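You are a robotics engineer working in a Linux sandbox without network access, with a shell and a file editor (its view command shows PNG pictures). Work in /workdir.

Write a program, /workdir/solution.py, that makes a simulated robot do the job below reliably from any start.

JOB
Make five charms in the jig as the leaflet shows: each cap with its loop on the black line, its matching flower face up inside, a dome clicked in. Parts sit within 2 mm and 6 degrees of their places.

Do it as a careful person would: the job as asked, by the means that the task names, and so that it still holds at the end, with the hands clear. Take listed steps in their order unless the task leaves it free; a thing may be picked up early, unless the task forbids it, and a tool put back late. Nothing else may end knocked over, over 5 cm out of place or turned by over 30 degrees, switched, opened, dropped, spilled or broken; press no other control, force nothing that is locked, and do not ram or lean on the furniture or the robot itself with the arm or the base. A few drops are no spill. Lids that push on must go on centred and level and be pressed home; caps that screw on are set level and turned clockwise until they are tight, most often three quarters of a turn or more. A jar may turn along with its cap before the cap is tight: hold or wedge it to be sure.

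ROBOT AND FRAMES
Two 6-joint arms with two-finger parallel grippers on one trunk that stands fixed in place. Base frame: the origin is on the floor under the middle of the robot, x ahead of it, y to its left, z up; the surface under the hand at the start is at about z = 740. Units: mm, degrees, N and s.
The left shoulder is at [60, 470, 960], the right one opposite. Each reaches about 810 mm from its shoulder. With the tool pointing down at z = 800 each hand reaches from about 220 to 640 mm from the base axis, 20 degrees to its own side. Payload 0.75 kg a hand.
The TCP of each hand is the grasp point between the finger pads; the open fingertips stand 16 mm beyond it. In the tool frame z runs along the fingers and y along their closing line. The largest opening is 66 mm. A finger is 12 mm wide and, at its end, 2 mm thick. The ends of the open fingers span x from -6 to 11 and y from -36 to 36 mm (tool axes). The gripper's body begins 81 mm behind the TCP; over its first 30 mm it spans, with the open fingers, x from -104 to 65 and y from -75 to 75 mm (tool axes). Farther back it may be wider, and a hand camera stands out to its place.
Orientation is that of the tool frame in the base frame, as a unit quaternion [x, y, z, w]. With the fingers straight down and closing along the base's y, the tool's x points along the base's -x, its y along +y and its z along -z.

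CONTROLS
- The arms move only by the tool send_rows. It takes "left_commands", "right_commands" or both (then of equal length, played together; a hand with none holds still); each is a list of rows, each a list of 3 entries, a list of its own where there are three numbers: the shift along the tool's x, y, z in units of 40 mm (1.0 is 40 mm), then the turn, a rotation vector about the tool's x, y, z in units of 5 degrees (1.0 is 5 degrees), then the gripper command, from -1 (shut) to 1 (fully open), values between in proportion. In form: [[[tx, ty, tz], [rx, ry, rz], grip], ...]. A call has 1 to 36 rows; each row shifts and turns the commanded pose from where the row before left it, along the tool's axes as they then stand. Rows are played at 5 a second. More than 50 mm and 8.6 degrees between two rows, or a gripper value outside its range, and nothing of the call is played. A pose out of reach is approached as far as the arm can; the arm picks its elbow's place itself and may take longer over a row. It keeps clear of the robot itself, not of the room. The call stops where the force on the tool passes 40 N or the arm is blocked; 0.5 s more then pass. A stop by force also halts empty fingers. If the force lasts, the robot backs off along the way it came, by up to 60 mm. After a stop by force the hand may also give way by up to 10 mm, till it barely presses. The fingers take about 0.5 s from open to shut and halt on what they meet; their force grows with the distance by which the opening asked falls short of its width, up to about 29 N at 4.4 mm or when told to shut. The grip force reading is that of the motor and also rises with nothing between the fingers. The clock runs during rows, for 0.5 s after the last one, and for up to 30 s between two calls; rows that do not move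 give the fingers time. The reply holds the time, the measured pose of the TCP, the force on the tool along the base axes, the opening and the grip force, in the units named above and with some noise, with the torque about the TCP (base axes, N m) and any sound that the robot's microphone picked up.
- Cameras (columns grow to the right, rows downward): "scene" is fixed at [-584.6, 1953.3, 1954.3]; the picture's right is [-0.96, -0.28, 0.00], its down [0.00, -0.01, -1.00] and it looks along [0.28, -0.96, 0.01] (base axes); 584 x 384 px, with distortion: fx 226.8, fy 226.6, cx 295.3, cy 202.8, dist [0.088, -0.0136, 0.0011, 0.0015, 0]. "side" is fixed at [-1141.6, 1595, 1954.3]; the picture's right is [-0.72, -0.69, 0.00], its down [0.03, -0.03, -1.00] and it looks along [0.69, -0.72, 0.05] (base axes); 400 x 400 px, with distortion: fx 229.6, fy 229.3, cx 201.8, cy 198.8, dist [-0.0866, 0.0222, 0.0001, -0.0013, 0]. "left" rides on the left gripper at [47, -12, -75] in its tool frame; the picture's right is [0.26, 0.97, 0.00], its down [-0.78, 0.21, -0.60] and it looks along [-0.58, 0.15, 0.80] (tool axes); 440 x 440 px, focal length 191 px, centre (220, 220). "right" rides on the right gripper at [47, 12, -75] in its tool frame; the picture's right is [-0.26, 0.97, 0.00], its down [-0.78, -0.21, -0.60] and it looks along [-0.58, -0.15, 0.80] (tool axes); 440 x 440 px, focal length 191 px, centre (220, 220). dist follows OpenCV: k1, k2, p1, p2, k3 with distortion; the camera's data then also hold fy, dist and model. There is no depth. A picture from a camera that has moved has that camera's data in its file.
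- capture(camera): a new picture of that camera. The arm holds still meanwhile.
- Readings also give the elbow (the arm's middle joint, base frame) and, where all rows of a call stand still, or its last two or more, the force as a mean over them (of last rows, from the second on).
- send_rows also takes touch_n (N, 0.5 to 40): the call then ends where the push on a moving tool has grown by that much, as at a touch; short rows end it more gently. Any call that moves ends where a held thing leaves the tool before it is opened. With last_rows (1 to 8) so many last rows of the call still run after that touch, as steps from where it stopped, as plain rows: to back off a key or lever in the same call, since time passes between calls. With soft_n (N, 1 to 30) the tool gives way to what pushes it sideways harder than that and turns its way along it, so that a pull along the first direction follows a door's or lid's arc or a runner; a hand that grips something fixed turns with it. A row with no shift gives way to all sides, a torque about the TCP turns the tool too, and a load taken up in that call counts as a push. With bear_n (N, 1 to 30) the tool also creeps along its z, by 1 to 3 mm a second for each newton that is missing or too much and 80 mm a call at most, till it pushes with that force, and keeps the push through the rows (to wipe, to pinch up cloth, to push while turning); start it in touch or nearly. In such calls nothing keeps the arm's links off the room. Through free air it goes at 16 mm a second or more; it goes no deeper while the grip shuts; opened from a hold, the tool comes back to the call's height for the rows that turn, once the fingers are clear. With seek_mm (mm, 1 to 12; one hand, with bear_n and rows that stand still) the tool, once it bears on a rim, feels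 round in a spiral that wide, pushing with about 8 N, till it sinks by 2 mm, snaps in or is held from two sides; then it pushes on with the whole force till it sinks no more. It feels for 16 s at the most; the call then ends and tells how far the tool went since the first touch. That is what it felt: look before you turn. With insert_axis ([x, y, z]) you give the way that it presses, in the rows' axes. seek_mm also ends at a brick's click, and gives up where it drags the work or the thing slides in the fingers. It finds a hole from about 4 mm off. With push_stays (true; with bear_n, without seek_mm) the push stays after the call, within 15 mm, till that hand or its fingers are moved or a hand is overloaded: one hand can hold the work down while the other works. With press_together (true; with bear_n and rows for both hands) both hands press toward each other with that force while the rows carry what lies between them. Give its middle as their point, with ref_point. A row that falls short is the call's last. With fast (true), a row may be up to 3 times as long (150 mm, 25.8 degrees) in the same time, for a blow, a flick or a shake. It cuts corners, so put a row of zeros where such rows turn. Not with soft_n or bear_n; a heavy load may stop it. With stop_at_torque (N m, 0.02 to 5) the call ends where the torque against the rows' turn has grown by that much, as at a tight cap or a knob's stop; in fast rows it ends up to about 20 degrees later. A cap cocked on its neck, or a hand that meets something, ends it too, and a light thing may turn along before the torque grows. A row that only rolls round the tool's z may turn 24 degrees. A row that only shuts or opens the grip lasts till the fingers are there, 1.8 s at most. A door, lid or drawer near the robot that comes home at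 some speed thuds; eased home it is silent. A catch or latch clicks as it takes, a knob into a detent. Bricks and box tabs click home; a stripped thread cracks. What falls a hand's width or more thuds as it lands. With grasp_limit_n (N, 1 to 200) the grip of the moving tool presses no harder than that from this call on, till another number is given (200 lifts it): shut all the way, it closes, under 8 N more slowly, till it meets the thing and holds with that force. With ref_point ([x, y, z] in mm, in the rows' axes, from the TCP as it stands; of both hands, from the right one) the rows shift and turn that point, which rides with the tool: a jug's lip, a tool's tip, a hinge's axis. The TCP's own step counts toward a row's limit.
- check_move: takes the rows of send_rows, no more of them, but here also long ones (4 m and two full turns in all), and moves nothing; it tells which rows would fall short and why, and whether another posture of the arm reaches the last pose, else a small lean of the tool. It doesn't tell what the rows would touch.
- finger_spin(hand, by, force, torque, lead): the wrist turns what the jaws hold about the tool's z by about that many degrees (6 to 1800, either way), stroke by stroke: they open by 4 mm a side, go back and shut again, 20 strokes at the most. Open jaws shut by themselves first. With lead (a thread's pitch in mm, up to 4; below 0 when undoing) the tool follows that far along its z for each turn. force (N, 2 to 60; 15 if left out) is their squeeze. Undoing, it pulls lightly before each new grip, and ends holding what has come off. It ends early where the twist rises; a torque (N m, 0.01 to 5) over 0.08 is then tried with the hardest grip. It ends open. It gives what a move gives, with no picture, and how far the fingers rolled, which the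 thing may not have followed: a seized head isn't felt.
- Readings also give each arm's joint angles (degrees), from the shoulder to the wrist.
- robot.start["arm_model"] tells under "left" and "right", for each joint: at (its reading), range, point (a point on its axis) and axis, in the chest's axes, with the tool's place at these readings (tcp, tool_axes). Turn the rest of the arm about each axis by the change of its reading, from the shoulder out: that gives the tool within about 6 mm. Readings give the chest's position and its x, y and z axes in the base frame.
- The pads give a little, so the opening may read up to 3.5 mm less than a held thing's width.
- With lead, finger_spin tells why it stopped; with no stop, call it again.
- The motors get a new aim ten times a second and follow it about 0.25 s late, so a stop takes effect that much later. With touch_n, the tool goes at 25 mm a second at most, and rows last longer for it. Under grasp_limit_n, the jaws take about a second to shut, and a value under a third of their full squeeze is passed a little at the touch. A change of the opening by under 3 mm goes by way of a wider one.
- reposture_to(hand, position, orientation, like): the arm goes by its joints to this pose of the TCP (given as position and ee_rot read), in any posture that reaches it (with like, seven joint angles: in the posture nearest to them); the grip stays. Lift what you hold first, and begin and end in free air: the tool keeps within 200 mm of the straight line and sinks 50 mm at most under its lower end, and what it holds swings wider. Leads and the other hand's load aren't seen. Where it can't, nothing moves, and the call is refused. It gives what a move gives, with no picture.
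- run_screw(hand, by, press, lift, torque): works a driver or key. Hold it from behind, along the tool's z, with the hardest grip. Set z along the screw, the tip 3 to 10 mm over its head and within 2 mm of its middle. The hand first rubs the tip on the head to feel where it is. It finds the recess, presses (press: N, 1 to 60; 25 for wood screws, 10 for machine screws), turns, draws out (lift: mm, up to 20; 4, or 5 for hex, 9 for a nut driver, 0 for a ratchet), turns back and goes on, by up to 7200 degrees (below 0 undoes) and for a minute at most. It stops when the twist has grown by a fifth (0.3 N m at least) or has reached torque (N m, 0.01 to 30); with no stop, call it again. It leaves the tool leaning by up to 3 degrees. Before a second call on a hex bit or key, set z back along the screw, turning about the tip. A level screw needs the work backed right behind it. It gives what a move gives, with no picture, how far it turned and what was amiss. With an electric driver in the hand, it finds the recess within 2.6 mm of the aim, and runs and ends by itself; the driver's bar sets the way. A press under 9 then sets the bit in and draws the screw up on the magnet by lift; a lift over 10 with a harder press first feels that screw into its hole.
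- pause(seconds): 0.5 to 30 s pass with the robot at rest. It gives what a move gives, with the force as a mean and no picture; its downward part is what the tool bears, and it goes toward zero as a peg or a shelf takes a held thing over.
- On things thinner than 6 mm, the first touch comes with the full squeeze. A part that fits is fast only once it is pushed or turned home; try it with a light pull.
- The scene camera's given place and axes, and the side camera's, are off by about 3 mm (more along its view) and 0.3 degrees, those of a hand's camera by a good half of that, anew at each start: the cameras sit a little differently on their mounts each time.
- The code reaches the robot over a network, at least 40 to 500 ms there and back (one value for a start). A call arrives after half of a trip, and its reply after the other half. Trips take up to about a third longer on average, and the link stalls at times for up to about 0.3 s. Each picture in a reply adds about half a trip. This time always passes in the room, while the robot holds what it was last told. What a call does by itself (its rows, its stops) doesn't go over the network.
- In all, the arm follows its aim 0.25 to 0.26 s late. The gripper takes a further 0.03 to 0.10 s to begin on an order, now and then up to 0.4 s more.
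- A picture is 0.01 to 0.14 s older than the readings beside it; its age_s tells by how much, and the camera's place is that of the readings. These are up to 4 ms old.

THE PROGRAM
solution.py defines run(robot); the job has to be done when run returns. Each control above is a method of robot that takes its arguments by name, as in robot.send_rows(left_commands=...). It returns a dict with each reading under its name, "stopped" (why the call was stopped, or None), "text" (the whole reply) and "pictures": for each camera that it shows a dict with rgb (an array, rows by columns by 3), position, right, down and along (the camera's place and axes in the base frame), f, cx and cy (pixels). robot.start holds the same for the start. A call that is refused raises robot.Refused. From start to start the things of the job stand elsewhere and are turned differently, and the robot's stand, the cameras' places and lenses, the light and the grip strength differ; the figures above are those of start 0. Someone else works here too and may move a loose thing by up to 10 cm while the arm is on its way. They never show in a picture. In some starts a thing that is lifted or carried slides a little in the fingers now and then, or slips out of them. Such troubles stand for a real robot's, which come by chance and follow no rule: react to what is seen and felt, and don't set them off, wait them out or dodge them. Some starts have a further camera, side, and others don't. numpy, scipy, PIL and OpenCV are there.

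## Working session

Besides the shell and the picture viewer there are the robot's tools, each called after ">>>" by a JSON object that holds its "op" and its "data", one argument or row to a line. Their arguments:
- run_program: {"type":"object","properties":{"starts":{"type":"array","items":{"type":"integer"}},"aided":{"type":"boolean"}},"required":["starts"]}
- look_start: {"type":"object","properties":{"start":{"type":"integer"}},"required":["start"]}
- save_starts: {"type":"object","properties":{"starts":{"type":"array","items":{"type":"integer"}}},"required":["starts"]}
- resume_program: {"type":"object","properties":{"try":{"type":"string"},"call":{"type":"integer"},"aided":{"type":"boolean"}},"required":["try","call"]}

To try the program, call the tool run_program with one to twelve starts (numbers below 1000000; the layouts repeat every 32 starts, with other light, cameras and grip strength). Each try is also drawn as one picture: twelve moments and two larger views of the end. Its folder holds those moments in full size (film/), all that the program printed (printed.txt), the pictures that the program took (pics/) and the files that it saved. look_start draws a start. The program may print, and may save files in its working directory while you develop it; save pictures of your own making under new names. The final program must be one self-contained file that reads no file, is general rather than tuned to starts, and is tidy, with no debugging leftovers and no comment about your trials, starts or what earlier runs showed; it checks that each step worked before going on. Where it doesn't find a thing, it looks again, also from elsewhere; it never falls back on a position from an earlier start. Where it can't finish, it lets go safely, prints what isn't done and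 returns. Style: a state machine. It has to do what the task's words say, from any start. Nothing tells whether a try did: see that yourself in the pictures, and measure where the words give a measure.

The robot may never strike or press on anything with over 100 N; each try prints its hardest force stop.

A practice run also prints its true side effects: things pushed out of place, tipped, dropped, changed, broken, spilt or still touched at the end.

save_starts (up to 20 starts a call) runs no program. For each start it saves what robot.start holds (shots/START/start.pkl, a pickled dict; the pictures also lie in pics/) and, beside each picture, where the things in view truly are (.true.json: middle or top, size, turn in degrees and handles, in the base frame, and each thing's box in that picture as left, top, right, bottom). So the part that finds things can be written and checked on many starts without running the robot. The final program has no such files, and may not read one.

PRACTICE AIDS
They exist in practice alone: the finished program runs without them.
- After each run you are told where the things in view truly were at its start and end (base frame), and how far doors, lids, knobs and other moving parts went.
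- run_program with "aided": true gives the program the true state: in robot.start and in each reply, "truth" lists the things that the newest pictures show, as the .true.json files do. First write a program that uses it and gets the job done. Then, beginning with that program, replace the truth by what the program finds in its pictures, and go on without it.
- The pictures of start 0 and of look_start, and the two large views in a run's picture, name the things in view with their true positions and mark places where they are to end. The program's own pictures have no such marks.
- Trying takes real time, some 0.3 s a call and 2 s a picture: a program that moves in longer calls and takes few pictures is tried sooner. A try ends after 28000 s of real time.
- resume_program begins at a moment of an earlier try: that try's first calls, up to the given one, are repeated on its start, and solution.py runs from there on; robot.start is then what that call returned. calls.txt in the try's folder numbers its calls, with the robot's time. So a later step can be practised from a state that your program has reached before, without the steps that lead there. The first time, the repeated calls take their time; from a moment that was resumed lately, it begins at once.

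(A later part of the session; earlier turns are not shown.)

```bash
cd /workdir && ls && wc -l src/*.py solution.py spy.py && cat build.sh && cat src/a_geom.py
```

```text
base.py
build.sh
cal1.pkl
dev.py
dump.py
exp.py
layouts.pkl
mont.py
mount.pkl
pics
runs
shots
solution.py
spy.py
src
start0
t1.py
t_c0.py
t_c1.py
t_c2.py
t_d0.py
t_d1.py
t_e0.py
t_e1.py
t_e2.py
t_e3.py
t_e4.py
t_fing.py
t_jig.py
t_k.py
t_k2.py
t_kin.py
t_log.py
t_p0.py
t_p1.py
t_p2.py
t_p3.py
t_p4.py
t_p5.py
t_p6.py
t_p7.py
t_p8.py
t_plan.py
t_q.py
t_r.py
t_s.py
v
vis0.py
   241 src/a_geom.py
   285 src/b_view.py
   295 src/c_parts.py
   187 src/d_arm.py
   104 src/d_plan.py
   555 src/e_task.py
  1713 solution.py
    46 spy.py
  3426 total
#!/bin/bash
cat src/[a-e]_*.py "$@" > solution.py && python3 -c "import ast;ast.parse(open('solution.py').read())" && python3 -m pyflakes solution.py 2>/dev/null | head
"""Makes five bottle-cap charms in the jig, in the order of the leaflet.

The arms are soft and read their own pose only roughly, so every pick and placement is steered by the
hand cameras: models of the fingers, the jig and the parts are fitted to edges in the pictures.
Units: mm, degrees, N. A pose is a 4 x 4 matrix in the base frame.
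"""
import itertools
from collections import Counter
from dataclasses import dataclass, replace
from enum import Enum, auto

import cv2
import numpy as np

SIDES = ("left", "right")
COLOURS = ("red", "yellow", "blue", "green", "purple")  # pockets 1 to 5


# ---------------------------------------------------------------------------- geometry

def unit(v):
    v = np.asarray(v, float)
    return v / np.maximum(np.linalg.norm(v, axis=-1, keepdims=True), 1e-12)


def norm(v):
    return float(np.linalg.norm(v))


def wrap(angle):
    return (angle + 180.0) % 360.0 - 180.0


def bearing(v):
    return float(np.degrees(np.arctan2(v[1], v[0])))


def angle_between(a, b):
    return float(np.degrees(np.arccos(np.clip(unit(a) @ unit(b), -1, 1))))


def turn(vector):
    """The rotation matrix of a rotation vector."""
    return cv2.Rodrigues(np.radians(np.asarray(vector, float)))[0]


def turn_vector(rotation):
    return np.degrees(cv2.Rodrigues(np.ascontiguousarray(rotation[:3, :3]))[0].ravel())


def about_y(angle):
    c, s = np.cos(np.radians(angle)), np.sin(np.radians(angle))
    return np.array([[c, 0, s], [0, 1, 0], [-s, 0, c]])


def about_z(angle):
    c, s = np.cos(np.radians(angle)), np.sin(np.radians(angle))
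    return np.array([[c, -s, 0], [s, c, 0], [0, 0, 1]])


def from_quaternion(q):
    q = unit(q)
    return turn(unit(q[:3]) * np.degrees(2 * np.arctan2(norm(q[:3]), q[3])))


def to_quaternion(rotation):
    vector = turn_vector(rotation)
    half = np.radians(norm(vector)) / 2
    return np.r_[unit(vector) * np.sin(half), np.cos(half)]


def pose(rotation=None, position=(0, 0, 0)):
    result = np.eye(4)
    if rotation is not None:
        result[:3, :3] = rotation
    result[:3, 3] = position
    return result


def inverse(t):
    return pose(t[:3, :3].T, -t[:3, :3].T @ t[:3, 3])


def carry(t, points):
    """Points given in the frame t, in the frame that t is given in."""
    return np.asarray(points, float) @ t[:3, :3].T + t[:3, 3]


def shifted(t, by):
    return pose(t[:3, :3], t[:3, 3] + by)


def above(t, height):
    return shifted(t, (0, 0, height))


def varied(t, change):
    """t shifted by change[:3] and turned by change[3:], both in its own axes."""
    return t @ pose(turn(change[3:]), change[:3])


def difference(a, b):
    """The change that varies a into b."""
    d = inverse(a) @ b
    return np.r_[d[:3, 3], turn_vector(d)]


def tilt_of(t):
    return angle_between(t[:3, 2], (0, 0, 1))


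def flat_distance(a, b):
    return float(np.hypot(a[0] - b[0], a[1] - b[1]))


def leaning(heading, lean):
    """Tool axes with the fingers down, tipped by lean toward heading; the closing line stays level."""
    return about_z(heading) @ about_y(180.0 - lean)


def heading_of(t):
    return wrap(bearing(t[:3, 1]) - 90.0)


# ---------------------------------------------------------------------------- the robot's build

SHOULDER = {"left": np.array([60.0, 470.0, 960.0]), "right": np.array([60.0, -470.0, 960.0])}
MIRROR = {"left": -1.0, "right": 1.0}
UPPER_ARM, FOREARM, HAND_LENGTH = np.array([59.6, 0.0, 300.0]), 300.0, 199.75
WRIST_REACH = 594.0
TIP = np.array([3.9, 0.0, 15.6])  # middle between the fingertips' end edges, tool frame
TIP_HALF_WIDTH = 5.1
FULL_OPENING = 66.0
CAMERA_MOUNT = {
    "left": pose(about_z(165.18) @ about_y(36.61) @ about_z(-90.03), (47.35, -12.45, -75.7)),
    "right": pose(about_z(-165.13) @ about_y(36.64) @ about_z(-90.01), (47.3, 12.55, -76.0)),
}


def tool_at(side, q):
    """The tool's pose at the six joint angles q, by the nominal build."""
    m = MIRROR[side]
    upper = about_z(m * q[0]) @ about_y(q[1])
    fore = upper @ about_y(q[2])
    hand = fore @ about_z(m * q[3]) @ about_y(q[4]) @ about_z(m * q[5])
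    return pose(hand, SHOULDER[side] + upper @ UPPER_ARM + fore[:, 2] * FOREARM + hand[:, 2] * HAND_LENGTH)


def wrist_of(side, t):
    """The wrist's place as seen from the shoulder."""
    return t[:3, 3] - t[:3, 2] * HAND_LENGTH - SHOULDER[side]


def within_reach(side, t, reach):
    """t, drawn level toward the shoulder as far as is needed to keep the wrist within reach."""
    wrist = wrist_of(side, t)
    excess = np.hypot(*wrist[:2]) - np.sqrt(reach ** 2 - wrist[2] ** 2)
    return shifted(t, -max(0.0, excess) * unit(wrist * (1, 1, 0)))


def joints_at(side, t):
    """The inverse of tool_at, with the elbow up and the wrist bent down."""
    m, wrist, upper = MIRROR[side], wrist_of(side, t), norm(UPPER_ARM)
    crook = np.degrees(np.arctan2(UPPER_ARM[0], UPPER_ARM[2]))
    bend = np.arccos(np.clip((wrist @ wrist - upper ** 2 - FOREARM ** 2) / (2 * upper * FOREARM), -1, 1))
    slope = np.arctan2(np.hypot(*wrist[:2]), wrist[2]) - np.arctan2(FOREARM * np.sin(bend), upper + FOREARM * np.cos(bend))
    swing, shoulder, elbow = bearing(wrist), np.degrees(slope) - crook, np.degrees(bend) + crook
    w = (about_z(swing) @ about_y(shoulder + elbow)).T @ t[:3, :3]
    roll, pitch, spin = np.degrees([np.arctan2(w[1, 2], w[0, 2]), np.arccos(np.clip(w[2, 2], -1, 1)),
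                                    np.arctan2(w[2, 1], -w[2, 0])])
    return np.array([m * swing, shoulder, elbow, m * roll, pitch, m * spin])


class Calibration:
    """A Kalman filter on how the arms truly differ from their readings, fed with views of the jig.

    Each arm has six joint offsets, two sags, a shift of its base and a shift and turn of its hand;
    the last six states are the jig's pose.
    """
    SPREAD = np.r_[1.5, 1.5, 1.5, 4.0, 2.0, 3.0, 0.6, 0.6, [1.0] * 3, [0.6] * 3, [0.3] * 3]
    NOISE = np.r_[[0.5] * 3, [0.2] * 3]
    JIG_SPREAD = np.r_[[50.0] * 3, [15.0] * 3]
    JIG_DRIFT = np.r_[0.1, 0.1, 0.02, 0.02, 0.02, 0.05]

    def __init__(self):
        n = len(self.SPREAD)
        self.block = {"left": slice(0, n), "right": slice(n, 2 * n)}
        self.state = np.zeros(2 * n + 6)
        self.covariance = np.diag(np.r_[self.SPREAD, self.SPREAD, self.JIG_SPREAD] ** 2)
        self.jig = None

    @staticmethod
    def _slack(errors, q):
        fore, upper = np.sin(np.radians([q[1] + q[2], q[1] + 11.0]))
        return errors[:6] + [0, errors[6] * (upper + fore - 1.6), errors[7] * (fore - 0.9), 0, 0, 0]

    def tool(self, side, q, state=None):
        """Where the tool truly is when the joints read q."""
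        e = (self.state if state is None else state)[self.block[side]]
        return varied(shifted(tool_at(side, q + self._slack(e, q)), e[8:11]), e[11:17])

    def joints(self, side, t):
        """What the joints read when the tool truly is at t."""
        e = self.state[self.block[side]]
        q = joints_at(side, shifted(t @ inverse(varied(np.eye(4), e[11:17])), -e[8:11]))
        return q - self._slack(e, q - e[:6])

    def forget_jig(self, rough):
        """Starts the jig's pose afresh, because it was first found or has been moved."""
        self.jig = rough
        self.covariance[-6:] = 0
        self.covariance[:, -6:] = 0
        self.covariance[-6:, -6:] = np.diag(self.JIG_SPREAD ** 2)

    def _expectation(self, side, q, seen, state):
        def misfit(s):
            return difference(seen, inverse(self.tool(side, q, s)) @ varied(self.jig, s[-6:]))
        value, slope = misfit(state), np.zeros((6, len(state)))
        for i in itertools.chain(range(len(state))[self.block[side]], range(len(state))[-6:]):
            slope[:, i] = (misfit(state + 0.01 * np.eye(len(state))[i]) - value) / 0.01
        return value, slope

    def learn(self, side, q, seen, covariance):
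        """Takes in the jig's pose as seen in the tool frame."""
        lever = np.eye(6)
        lever[:3, 3:] = np.cross(np.eye(3), inverse(seen)[:3, 3]).T * -np.pi / 180
        noise = covariance + lever @ np.diag(self.NOISE ** 2) @ lever.T
        self.covariance[-6:, -6:] += np.diag(self.JIG_DRIFT ** 2)
        state = self.state
        for attempt in range(3):
            value, slope = self._expectation(side, q, seen, state)
            spread = slope @ self.covariance @ slope.T + noise
            if attempt == 0 and value @ np.linalg.solve(spread, value) > 60:
                self.forget_jig(self.tool(side, q) @ seen)
                continue
            gain = self.covariance @ slope.T @ np.linalg.inv(spread)
            state = self.state - gain @ (value + slope @ (self.state - state))
        self.covariance = self.covariance - gain @ spread @ gain.T
        self.jig = varied(self.jig, state[-6:])
        self.state = np.r_[state[:-6], np.zeros(6)]
```

```bash
cd /workdir && cat src/e_task.py
```

```text
# ---------------------------------------------------------------------------- the job

class State(Enum):
    WAKE = auto()
    CALIBRATE = auto()
    CHOOSE = auto()
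    SEARCH = auto()
    APPROACH = auto()
    GRASP = auto()
    CARRY = auto()
    PLACE = auto()
    SET_DOWN = auto()
    INSPECT = auto()
    PRESS = auto()
    RECOVER = auto()
    FINISH = auto()
    DONE = auto()


@dataclass
class Charm:
    """What is known to be in one pocket."""
    cap: np.ndarray = None  # its pose in the jig's frame, once it sits right
    flower: bool = False
    dome: bool = False  # laid in
    clicked: bool = False
    reviewed: bool = False
    abandoned: bool = False

    def lacks(self, kind):
        return self.cap is None if kind is CAP else not self.flower if kind is FLOWER else not self.clicked


LEAFLET = [(0, CAP), (0, FLOWER), (0, DOME)] + [(pocket, kind) for kind in (CAP, FLOWER, DOME) for pocket in (1, 2, 3, 4)]
# Views of the jig that bring every joint into play: mm along it, distance, swing and lean.
CALIBRATION_VIEWS = ((0, 130, 0, 20), (-50, 90, 55, 12), (0, 120, 105, 0), (40, 130, 25, 28), (-40, 70, 0, 35),
                     (-30, 100, 0, -8), (30, 60, -25, 20), (50, 90, -55, 12), (0, 120, -105, 0))
SEARCH_POINTS = [np.array([x, y, TABLE + 17]) for x in (540, 400, 280) for y in (230, 60, -60, -230)]
MOST_SETBACKS, MOST_STATES = 8, 900


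def pocket_pose(pocket):
    return pose(None, (pocket_x(pocket), POCKET_Y, -POCKET_DEPTH))


class Job:
    def __init__(self, robot):
        self.robot, self.calibration = robot, Calibration()
        self.arms = {side: Arm(robot, side, self.calibration) for side in SIDES}
        self.arm = None  # the one in use; the other is parked
        self.calibrated = set()
        self.charms = [Charm() for _ in COLOURS]
        self.pocket, self.kind = LEAFLET[0]  # the step at hand
        self.setbacks = Counter()
        self.sightings, self.posts = [], []  # loose parts, and the places of emptied posts
        self.lost_at = None  # where the part of this step was last had
        self.part, self.grip = None, None  # the part at hand, and the tool's pose in its frame
        self.held = None  # its pose in the tool frame
        self.turn = 0.0  # how a round part is to be turned in its seat
        self.failed_grips = []
        self.jig = None  # as last seen by the arm in use

    def run(self):
        handlers = {State.WAKE: self.wake, State.CALIBRATE: self.calibrate, State.CHOOSE: self.choose,
                    State.SEARCH: self.search, State.APPROACH: self.approach, State.GRASP: self.grasp,
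                    State.CARRY: self.carry, State.PLACE: self.place, State.SET_DOWN: self.set_down,
                    State.INSPECT: self.inspect, State.PRESS: self.press, State.RECOVER: self.recover,
                    State.FINISH: self.finish}
        state, count = State.WAKE, 0
        while state is not State.DONE:
            count += 1
            try:
                state = handlers[state]()
            except (Setback, self.robot.Refused, np.linalg.LinAlgError) as setback:
                print(f"{COLOURS[self.pocket]} {self.kind.name}, {state.name.lower()}: {setback}")
                self.setbacks[self.pocket, self.kind] += 1
                state = State.DONE if state is State.FINISH else State.RECOVER
            if count > MOST_STATES and state is not State.DONE:
                state = State.FINISH
        self.report()

    def report(self):
        for pocket, kind in LEAFLET:
            if self.charms[pocket].lacks(kind):
                print(f"Not done: the {kind.name} of the {COLOURS[pocket]} charm.")
        if not any(self.charms[pocket].lacks(kind) for pocket, kind in LEAFLET):
            print("All five charms are made.")

    # ------------------------------------------------------------------ moving and looking

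    @property
    def charm(self):
        return self.charms[self.pocket]

    @property
    def safe_level(self):
        """A height at which the fingertips and what they hold pass over everything."""
        if self.jig is None:
            return JIG_TOP + 50
        return max(carry(self.jig, (x, y, 0))[2] for x in (-140, 140) for y in (-36, 36)) + (24 if self.held is not None else 32)

    @staticmethod
    def parking(side):
        return tool_with_tip(leaning(30 * MIRROR[side], 0), (300, -330 * MIRROR[side], 900))

    def use(self, side):
        if self.arm is not None and self.arm.side != side:
            self.arm.travel(self.parking(self.arm.side), self.safe_level)
            self.jig = self.calibration.jig
        self.arm = self.arms[side]

    def go(self, goal):
        self.arm.travel(goal, self.safe_level)

    def look_at(self, point, distance, swing=0.0):
        """A view of point from the nearer arm, or from the one that holds a part."""
        if self.held is None:
            self.use(min(SIDES, key=lambda side: flat_distance(point, SHOULDER[side]) - 40 * (self.arms[side] is self.arm)))
            self.arm.grip = FULL_OPENING
        self.go(viewpoint(self.arm.side, point, distance, swing))
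        return self.arm.look()

    def see_jig(self, view):
        """Takes the jig's pose from this view if it shows there."""
        if self.held is not None:
            view.hide(carry(view.tool @ self.held, np.vstack([ring(17, 0, 12), ring(17, DOME_TOP, 12)])))
        filled = {pocket for pocket, charm in enumerate(self.charms) if charm.cap is not None}
        fit = fit_jig(view, self.calibration.jig, filled)
        if fit is None or tilt_of(fit.pose) > 20 or abs(fit.pose[2, 3] - JIG_TOP) > 40:
            return False
        if self.calibration.jig is None:
            self.calibration.forget_jig(fit.pose)
        seen = inverse(view.tool) @ fit.pose
        self.calibration.learn(self.arm.side, self.arm.q, seen, fit.covariance)
        view.tool = self.arm.tool
        self.jig = view.tool @ seen
        return True

    def find_jig(self):
        last = np.array([420.0, 0.0, JIG_TOP]) if self.jig is None else self.jig[:3, 3]
        for point in [last] + sorted(SEARCH_POINTS, key=lambda point: flat_distance(point, last)):
            if self.see_jig(self.look_at(point, 150)):
                return
        raise Setback("the jig isn't to be seen")

    def in_a_pocket(self, place, pockets=range(5)):
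        return any(flat_distance(place, (self.jig @ pocket_pose(pocket))[:3, 3]) < 7 for pocket in pockets)

    def footing_of(self, part):
        """The height of the surface round a part: it sits on a post, in a pocket or flat on something."""
        if jig_distance(self.jig, [part.place])[0] < 5:
            return POCKET_DEPTH if part.kind is CAP and self.in_a_pocket(part.place) else 0.0
        levels = self.posts + [other.place for other in self.sightings if other.footing < 0]
        levels = [place[2] for place in sorted(levels, key=lambda place: flat_distance(place, part.place))[:7]]
        return 0.0 if part.place[2] < (np.median(levels) if len(levels) > 2 else TABLE + 14) - 4.5 else -POST_HEIGHT

    def note_parts(self, view, level=TABLE + 17):
        """Remembers the loose parts that this view shows, and returns them."""
        filled = [pocket for pocket, charm in enumerate(self.charms) if charm.cap is not None]
        parts = [part for part in spot_parts(view, level) if part.place[2] > TABLE - 15
                 and not self.in_a_pocket(part.place, filled if part.merit > 0.22 else range(5))
                 and not (part.kind is DOME and any(flat_distance(part.place, post) < 20 for post in self.posts))]
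        for part in parts:
            part.footing = -POST_HEIGHT if part.kind is DOME else self.footing_of(part)
            self.sightings = [other for other in self.sightings if flat_distance(other.place, part.place) > 22] + [part]
        return parts

    def forget(self, place):
        self.sightings = [other for other in self.sightings if flat_distance(other.place, place) > 22]

    def wanted(self, part):
        """Whether this is a part for the step at hand. A cap that holds its flower is spotted as a flower."""
        kind = FLOWER if self.kind is CAP and self.charm.flower else self.kind
        return part.kind is kind and (kind is DOME or part.colour == self.pocket)

    def take_up(self, part):
        """Makes a sighting the part at hand."""
        if part.kind is not self.kind:
            part = Part(CAP, part.colour, above(part.pose, -FLOOR), part.merit, part.footing, FLOOR + FLOWER_TOP)
            part.footing = self.footing_of(part)
        self.part = part

    # ------------------------------------------------------------------ planning

    def seat(self):
        """Where the part of this step belongs, as the pose of the cap's underside."""
        cap = self.charm.cap
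        return self.jig @ (pocket_pose(self.pocket) if cap is None else cap)

    def routes(self):
        spots = [np.array([x, y, TABLE]) for x in (265, 320) for y in (0, -50, 50, -100, 100)]
        spots = [spot for spot in spots if jig_distance(self.jig, [spot])[0] > 70
                 and all(flat_distance(spot, other.place) > 60 for other in self.sightings if other is not self.part)]
        return Routes(self.part, self.seat(), spots[:3])

    def plan_grip(self, turn_known):
        part = self.part
        others = [other.place for other in self.sightings if flat_distance(other.place, part.place) > 22]
        others += [post - (0, 0, 7) for post in self.posts if flat_distance(post, part.place) > 12]
        others = [place for place in others if flat_distance(place, part.place) < 70]

        def further_cost(side, tool):
            failures = sum(side == failed and norm(difference(tool, t)[3:]) < 15 for failed, t in self.failed_grips)
            return crowding(part, tool, self.jig, others) + 4 * failures

        routes = self.routes() if turn_known else Routes(replace(part, kind=replace(part.kind)), self.seat(), [])
        side, self.grip = routes.best_grip(self.arm.side, further_cost)
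        self.use(side)

    def release_pose(self, turn):
        """The tool's pose that holds the part over its seat, with the fingers just clear of the jig or the cap's rim."""
        tool = inverse(self.held)
        lowest = carry(tool, hand_points(self.kind.width + 4))[:, 2].min()
        lift = (POCKET_DEPTH if self.kind is CAP else RIM) + 1.2 - lowest
        return self.seat() @ pose(about_z(turn), (0, 0, max(lift, 1.0))) @ tool

    # ------------------------------------------------------------------ states

    def wake(self):
        for side, arm in self.arms.items():
            arm.reposture(self.parking(side))
            arm.set_grip(FULL_OPENING)
            arm.look()
        return State.CALIBRATE

    def calibrate(self):
        """Each arm looks at the jig from many poses, which shows how it differs from its readings."""
        if self.jig is None:
            self.find_jig()
        side = self.arm.side if self.arm.side not in self.calibrated else next(s for s in SIDES if s not in self.calibrated)
        self.use(side)
        gains, misses = [], 0
        for along, distance, swing, lean in CALIBRATION_VIEWS:
            goal = viewpoint(side, carry(self.jig, (along, 0, 0)), distance, swing, lean)
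            if not np.isfinite(strain(side, goal)):
                continue
            self.go(goal)
            view = self.arm.look()
            if self.see_jig(view):
                gains.append(colour_gains(view, self.jig))
                if len(gains) > 3:
                    self.note_parts(view)
            elif (misses := misses + 1) == 2:
                self.find_jig()
                self.use(side)
        if len(gains) < 4 or self.arm.mount is None:
            raise Setback(f"the {side} camera shows too little of the jig or of its own fingers")
        gains = [gain for gain in gains if gain is not None]
        self.arm.gains = self.arm.gains * (np.median(gains, 0) if gains else 1)
        self.calibrated.add(side)
        return State.CHOOSE if len(self.calibrated) == 2 else State.CALIBRATE

    def choose(self):
        self.part, self.lost_at, self.failed_grips = None, None, []
        for self.pocket, self.kind in LEAFLET:
            if self.charm.lacks(self.kind) and not self.charm.abandoned:
                return State.PRESS if self.kind is DOME and self.charm.dome else State.SEARCH
        for self.pocket, charm in enumerate(self.charms):
            if not charm.reviewed and not charm.abandoned:
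                charm.reviewed = True
                return State.INSPECT
        return State.FINISH

    def search(self):
        """Finds the part for this step: first round where it was lost, if it was, else among those seen so far."""
        if self.lost_at is not None:
            centre, self.lost_at = np.r_[self.lost_at[:2], TABLE + 17], None
            for offset in np.vstack([np.zeros(3), ring(65, 0, 4)]):
                view = self.look_at(centre + offset, 70)
                self.see_jig(view)
                parts = self.note_parts(view)
                if self.kind is DOME:
                    parts = self.loose_domes(view, centre + offset)
                for part in filter(self.wanted, parts):
                    self.take_up(part)
                    return State.APPROACH
        start = {CAP: 230, FLOWER: 0, DOME: -230}[self.kind] if not self.sightings else self.arm.tip[1]
        for point in [None] + sorted(SEARCH_POINTS, key=lambda point: 3 * abs(point[0] - 540) + abs(point[1] - start)):
            if point is not None:
                view = self.look_at(point, 100)
                self.see_jig(view)
                self.note_parts(view)
            parts = list(filter(self.wanted, self.sightings))
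            if parts:
                self.take_up(min(parts, key=lambda part: flat_distance(part.place, self.seat()[:3, 3]) if part.kind is DOME
                                 else -part.merit))
                return State.APPROACH
        raise Setback("it isn't to be seen")

    def loose_domes(self, view, point):
        levels = (TABLE - 3, TABLE + 6) + ((self.jig[2, 3],) if jig_distance(self.jig, [point])[0] < 70 else ())
        taken = self.posts + [part.place for part in self.sightings]
        return [dome for dome in spot_loose_domes(view, point, levels)
                if not self.in_a_pocket(dome.place) and all(flat_distance(dome.place, place) > 10 for place in taken)]

    def see_part(self, view):
        """Takes the pose of the part at hand from this view; the part may have been moved meanwhile."""
        part = self.part
        seen = refit(view, part, LEVEL, 10)
        on_sight = part.kind is DOME and part.footing >= 0
        if seen is None or not on_sight and not looks_right(view, replace(part, pose=seen)):
            self.forget(part.place)
            parts = list(filter(self.wanted, self.note_parts(view)))
            if not parts:
                self.lost_at = part.place
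                raise Setback("it isn't where it was seen")
            self.take_up(min(parts, key=lambda other: flat_distance(other.place, part.place)))
            part, seen = self.part, self.part.pose
        part.pose = seen
        if part.kind is not DOME and part.footing <= 0:
            part.footing = self.footing_of(part)
        if part.footing < 0:
            part.pose = pose(about_z(bearing(seen[:3, 0])), part.place)
        elif part.kind is not DOME and (tipped := refit(view, part, TIPPED, 0)) is not None and tilt_of(tipped) > 4:
            part.pose = tipped

    def approach(self):
        """Hovers over the part, looking and planning anew till the picture agrees with the plan."""
        turn_known, planned, height = self.kind is not CAP, None, 40.0
        for _ in range(6):
            if planned is None:
                self.plan_grip(turn_known)
                planned = self.part.pose
            self.arm.grip, before = FULL_OPENING, self.part.pose
            self.go(above(before @ self.grip, height))
            view = self.arm.look()
            self.note_parts(view)
            self.see_part(view)
            if self.kind is CAP:
                if (turned := find_loop(view, self.part.pose)) is not None:
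                    self.part.pose, planned = turned, planned if turn_known else None
                    turn_known = True
                elif not turn_known:
                    self.failed_grips.append((self.arm.side, before @ self.grip))
                    planned = None
            if planned is not None:
                change = difference(planned, self.part.pose)
                if norm(change[:3]) > 12 or norm(change[3:]) > 8:
                    planned = None
                elif height < 25 and norm(difference(before, self.part.pose)[:3]) < 4:
                    return State.GRASP
            height = 18.0 if norm(self.part.place - before[:3, 3]) < 30 else 40.0
        raise Setback("the pictures of it don't agree")

    def grasp(self):
        arm, part = self.arm, self.part
        goal = part.pose @ self.grip
        if part.footing >= part.kind.toe - 0.5:
            goal = above(goal, -0.5 - 0.5 * len(self.failed_grips))  # so that the fingertips rest on the surface
        self.failed_grips.append((arm.side, goal))
        arm.grip = part.kind.width + SPARE
        arm.move(above(goal, 6), goal, step=8.0)
        arm.settle(goal, (0.9, 0.7), tries=8 if part.footing < 0 else 4)
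        if norm(arm.tip - tip_of(goal)) > 3.5:
            raise Setback("the fingers don't get round it")
        arm.set_grip(0, grasp_limit_n=part.kind.squeeze)
        self.forget(part.place)
        self.lost_at = part.place
        if abs(arm.opening - part.kind.width + 0.5) > 2.5:
            arm.set_grip(part.kind.width + SPARE)
            raise Setback("the fingers missed it")
        if part.footing < 0:
            self.posts.append(part.place)
        self.held = inverse(arm.tool) @ part.pose
        self.held[1, 3] = 0.0
        self.failed_grips = []
        arm.move(above(arm.tool, 25), step=10.0)
        self.see_held(arm.look())
        return State.CARRY

    def holding(self):
        return self.held is not None and self.arm.opening > self.kind.width - 5

    def see_held(self, view):
        """Takes the part's pose in the fingers from this view, as it may have slid there."""
        if not self.holding():
            raise Setback("it has slipped from the fingers")
        part = replace(self.part, pose=view.tool @ self.held, footing=0.0)
        firm, slid = refit(view, part, HELD, 3), None
        if self.kind is not DOME:
            slid = refit(view, part, TIPPED, 8)
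        if slid is not None and (firm is None or norm(difference(firm, slid)[:3]) > 2 or norm(difference(firm, slid)[3:5]) > 6):
            firm = slid
        if firm is None:
            return
        if self.kind is CAP and (turned := find_loop(view, firm)) is not None:
            firm = turned
        self.held = inverse(view.tool) @ firm

    def carry(self):
        """Brings the part over its seat, till the picture shows both where they are expected."""
        for _ in range(4):
            def cost(turn):
                tool = self.release_pose(turn)
                return strain(self.arm.side, tool) + norm(difference(self.arm.tool, tool)[3:]) / 60
            self.turn = min([0] if self.kind is CAP else HEADINGS, key=cost)
            if cost(self.turn) > 14 and self.routes().best_relay(self.arm.side, self.held)[0] + 8 < cost(self.turn):
                return State.SET_DOWN
            if not np.isfinite(cost(self.turn)):
                raise Setback("there is no way to its place")
            goal = self.release_pose(self.turn)
            self.go(above(goal, 16))
            view = self.arm.look()
            self.see_held(view)
            if not self.see_jig(view):
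                self.find_jig()
                continue
            change = difference(goal, self.release_pose(self.turn))
            if norm(change[:3]) < 7 and norm(change[3:]) < 6:
                return State.PLACE
        raise Setback("the pictures of its place don't agree")

    def place(self):
        arm, goal, middle = self.arm, self.release_pose(self.turn), self.held[:3, 3]
        arm.move(above(goal, 4), step=8.0)
        arm.settle(above(goal, 4), (1.2, 1.5), middle, tries=3)
        arm.move(goal, step=3.0)
        arm.settle(goal, (0.6, 0.8), middle, tries=10)
        if not self.holding():
            raise Setback("it has slipped from the fingers")
        if flat_distance(carry(arm.tool, middle), carry(goal, middle)) > 1.3:
            raise Setback("the hand doesn't come to rest over its place")
        arm.sounds.clear()
        self.let_go()
        self.charm.dome |= self.kind is DOME
        self.charm.clicked |= self.kind is DOME and any("snap" in sound for sound in arm.sounds)
        return State.INSPECT

    def let_go(self):
        arm = self.arm
        self.lost_at, self.held = arm.tip, None
        arm.set_grip(self.kind.width + 8)
        arm.move(above(arm.tool, 22), step=10.0)
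        arm.set_grip(FULL_OPENING)

    def set_down(self):
        """Puts the part on the table, turned so that a new grip can bring it to its seat."""
        arm, (cost, spot) = self.arm, self.routes().best_relay(self.arm.side, self.held)
        if not np.isfinite(cost):
            raise Setback("there is no free spot to put it down")
        goal = spot @ inverse(self.held)
        self.go(above(goal, 14))
        arm.settle(above(goal, 14), (3.0, 2.0), tries=2)
        for height in np.arange(11.0, -18.0, -3.0):
            arm.move(above(goal, height), step=3.0)
            if arm.tip[2] - tip_of(goal)[2] > height + 3.0:
                break
        if not self.holding():
            raise Setback("it has slipped from the fingers")
        self.part = replace(self.part, pose=arm.tool @ self.held, footing=0.0)
        self.let_go()
        return State.CHOOSE if self.charm.abandoned else State.APPROACH

    def inspect(self):
        """Looks at the pocket of this step and goes on by what is in it."""
        charm, seat = self.charm, self.seat()
        near = flat_distance(self.arm.tip, seat[:3, 3]) < 12 and self.arm.opening > FULL_OPENING - 3
        view = self.arm.look() if near else self.look_at(seat[:3, 3], 40)
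        if not self.see_jig(view) or norm(self.seat()[:3, 3] - seat[:3, 3]) > 25:
            self.find_jig()
            view = self.look_at(self.seat()[:3, 3], 40)
            self.see_jig(view)
        place = self.jig @ pocket_pose(self.pocket)
        flower = charm.flower or shows_flower(view, self.seat() @ pose(None, (0, 0, FLOOR)), self.pocket)
        cap = Part(CAP, self.pocket, self.seat(), 1.0, POCKET_DEPTH, FLOOR + FLOWER_TOP * flower)
        cap.pose = seated_cap(view, cap)
        charm.cap = None
        if cap.pose is None or norm(difference(place, cap.pose)[:2]) > 2.2:
            self.kind, self.lost_at = CAP, place[:3, 3]
            raise Setback("it isn't in its pocket")
        if abs(difference(place, cap.pose)[5]) > 3.5:
            self.kind, self.part = CAP, cap
            self.setbacks[self.pocket, CAP] += 1
            print(f"{COLOURS[self.pocket]} cap: its loop is {difference(place, cap.pose)[5]:.0f} degrees off the line")
            return State.APPROACH if self.setbacks[self.pocket, CAP] <= MOST_SETBACKS else State.RECOVER
        charm.cap, charm.flower = pose(None, carry(inverse(self.jig), cap.place)), bool(flower)
        charm.cap[2, 3] = -POCKET_DEPTH
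        if self.kind is FLOWER and not flower:
            self.lost_at = place[:3, 3]
            return State.SEARCH
        return State.CHOOSE

    def press(self):
        """Presses the dome's top with the shut fingertips till it clicks."""
        seat, top = self.seat(), DOME.seat + DOME_TOP
        options = [(side, seat @ grip_on(top + 0.3, top, heading, lean), lean)
                   for side in SIDES for lean in LEANS for heading in HEADINGS]
        side, goal, _ = min(options, key=lambda o: strain(*o[:2]) + abs(o[2]) / 2 + 4 * (o[0] != self.arm.side)
                            + norm(difference(self.arm.tool, o[1])[3:]) / 60)
        self.use(side)
        arm, grip = self.arm, inverse(seat) @ goal
        if flat_distance(arm.tip, seat[:3, 3]) > 12 or norm(difference(arm.tool, goal)[3:]) > 10:
            self.go(above(goal, 18))
            if not self.see_jig(arm.look()) or norm(self.seat()[:3, 3] - seat[:3, 3]) > 10:
                return State.INSPECT
        seat = self.seat()
        goal, point = seat @ grip, carry(inverse(grip), (0, 0, top))
        arm.grip = 7.0
        arm.move(above(goal, 6), above(goal, 2.5), step=8.0)
        arm.settle(above(goal, 2.5), (1.0, 0.8), point)
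        arm.sounds.clear()
        for sunk in arm.pushes(point, -seat[:3, 2], (3, 5, 7, 9, 12, 15, 18, 22)):
            self.charm.clicked = any("snap" in sound for sound in arm.sounds)
            if self.charm.clicked or sunk > 7.5:
                break
        arm.way[:] = 0
        arm.move(above(arm.tool, 22), step=10.0)
        arm.set_grip(FULL_OPENING)
        if not self.charm.clicked:
            if sunk > 7.5:
                self.charm.dome, self.lost_at = False, seat[:3, 3]
            raise Setback("there is no dome in the cap" if sunk > 7.5 else "it hasn't clicked")
        return State.INSPECT

    def recover(self):
        """Gets the hand into free air after a setback, and decides how to go on."""
        given_up = self.setbacks[self.pocket, self.kind] > MOST_SETBACKS
        if self.setbacks[self.pocket, self.kind] > MOST_SETBACKS + 3 or given_up and len(self.calibrated) < 2:
            return State.FINISH
        self.charm.abandoned |= given_up
        if self.arm is None:
            return State.WAKE
        arm = self.arm
        if self.held is not None and not self.holding():
            self.lost_at, self.held = arm.tip, None
        elif self.held is None and arm.opening > 10:
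            arm.grip = arm.opening + 6
        arm.move(above(arm.tool, max(10.0, self.safe_level + 15 - arm.tip[2])), step=12.0)
        arm.reposture(within_reach(arm.side, above(arm.tool, 15), 570.0))
        if len(self.calibrated) < 2:
            return State.CALIBRATE
        if self.held is not None:
            return State.SET_DOWN if given_up else State.CARRY
        if given_up:
            return State.CHOOSE
        if self.lost_at is not None and self.in_reach_of_seat(self.lost_at) or self.kind is DOME and self.charm.dome:
            return State.INSPECT
        return State.SEARCH

    def in_reach_of_seat(self, place):
        return self.charm.cap is not None and self.kind is FLOWER and flat_distance(place, self.seat()[:3, 3]) < 40

    def finish(self):
        if self.arm is not None:
            if self.holding():
                self.arm.move(above(self.arm.tool, TABLE + 35 - self.arm.tip[2]), step=8.0)
                self.let_go()
            self.go(self.parking(self.arm.side))
        return State.DONE


def run(robot):
    Job(robot).run()
```

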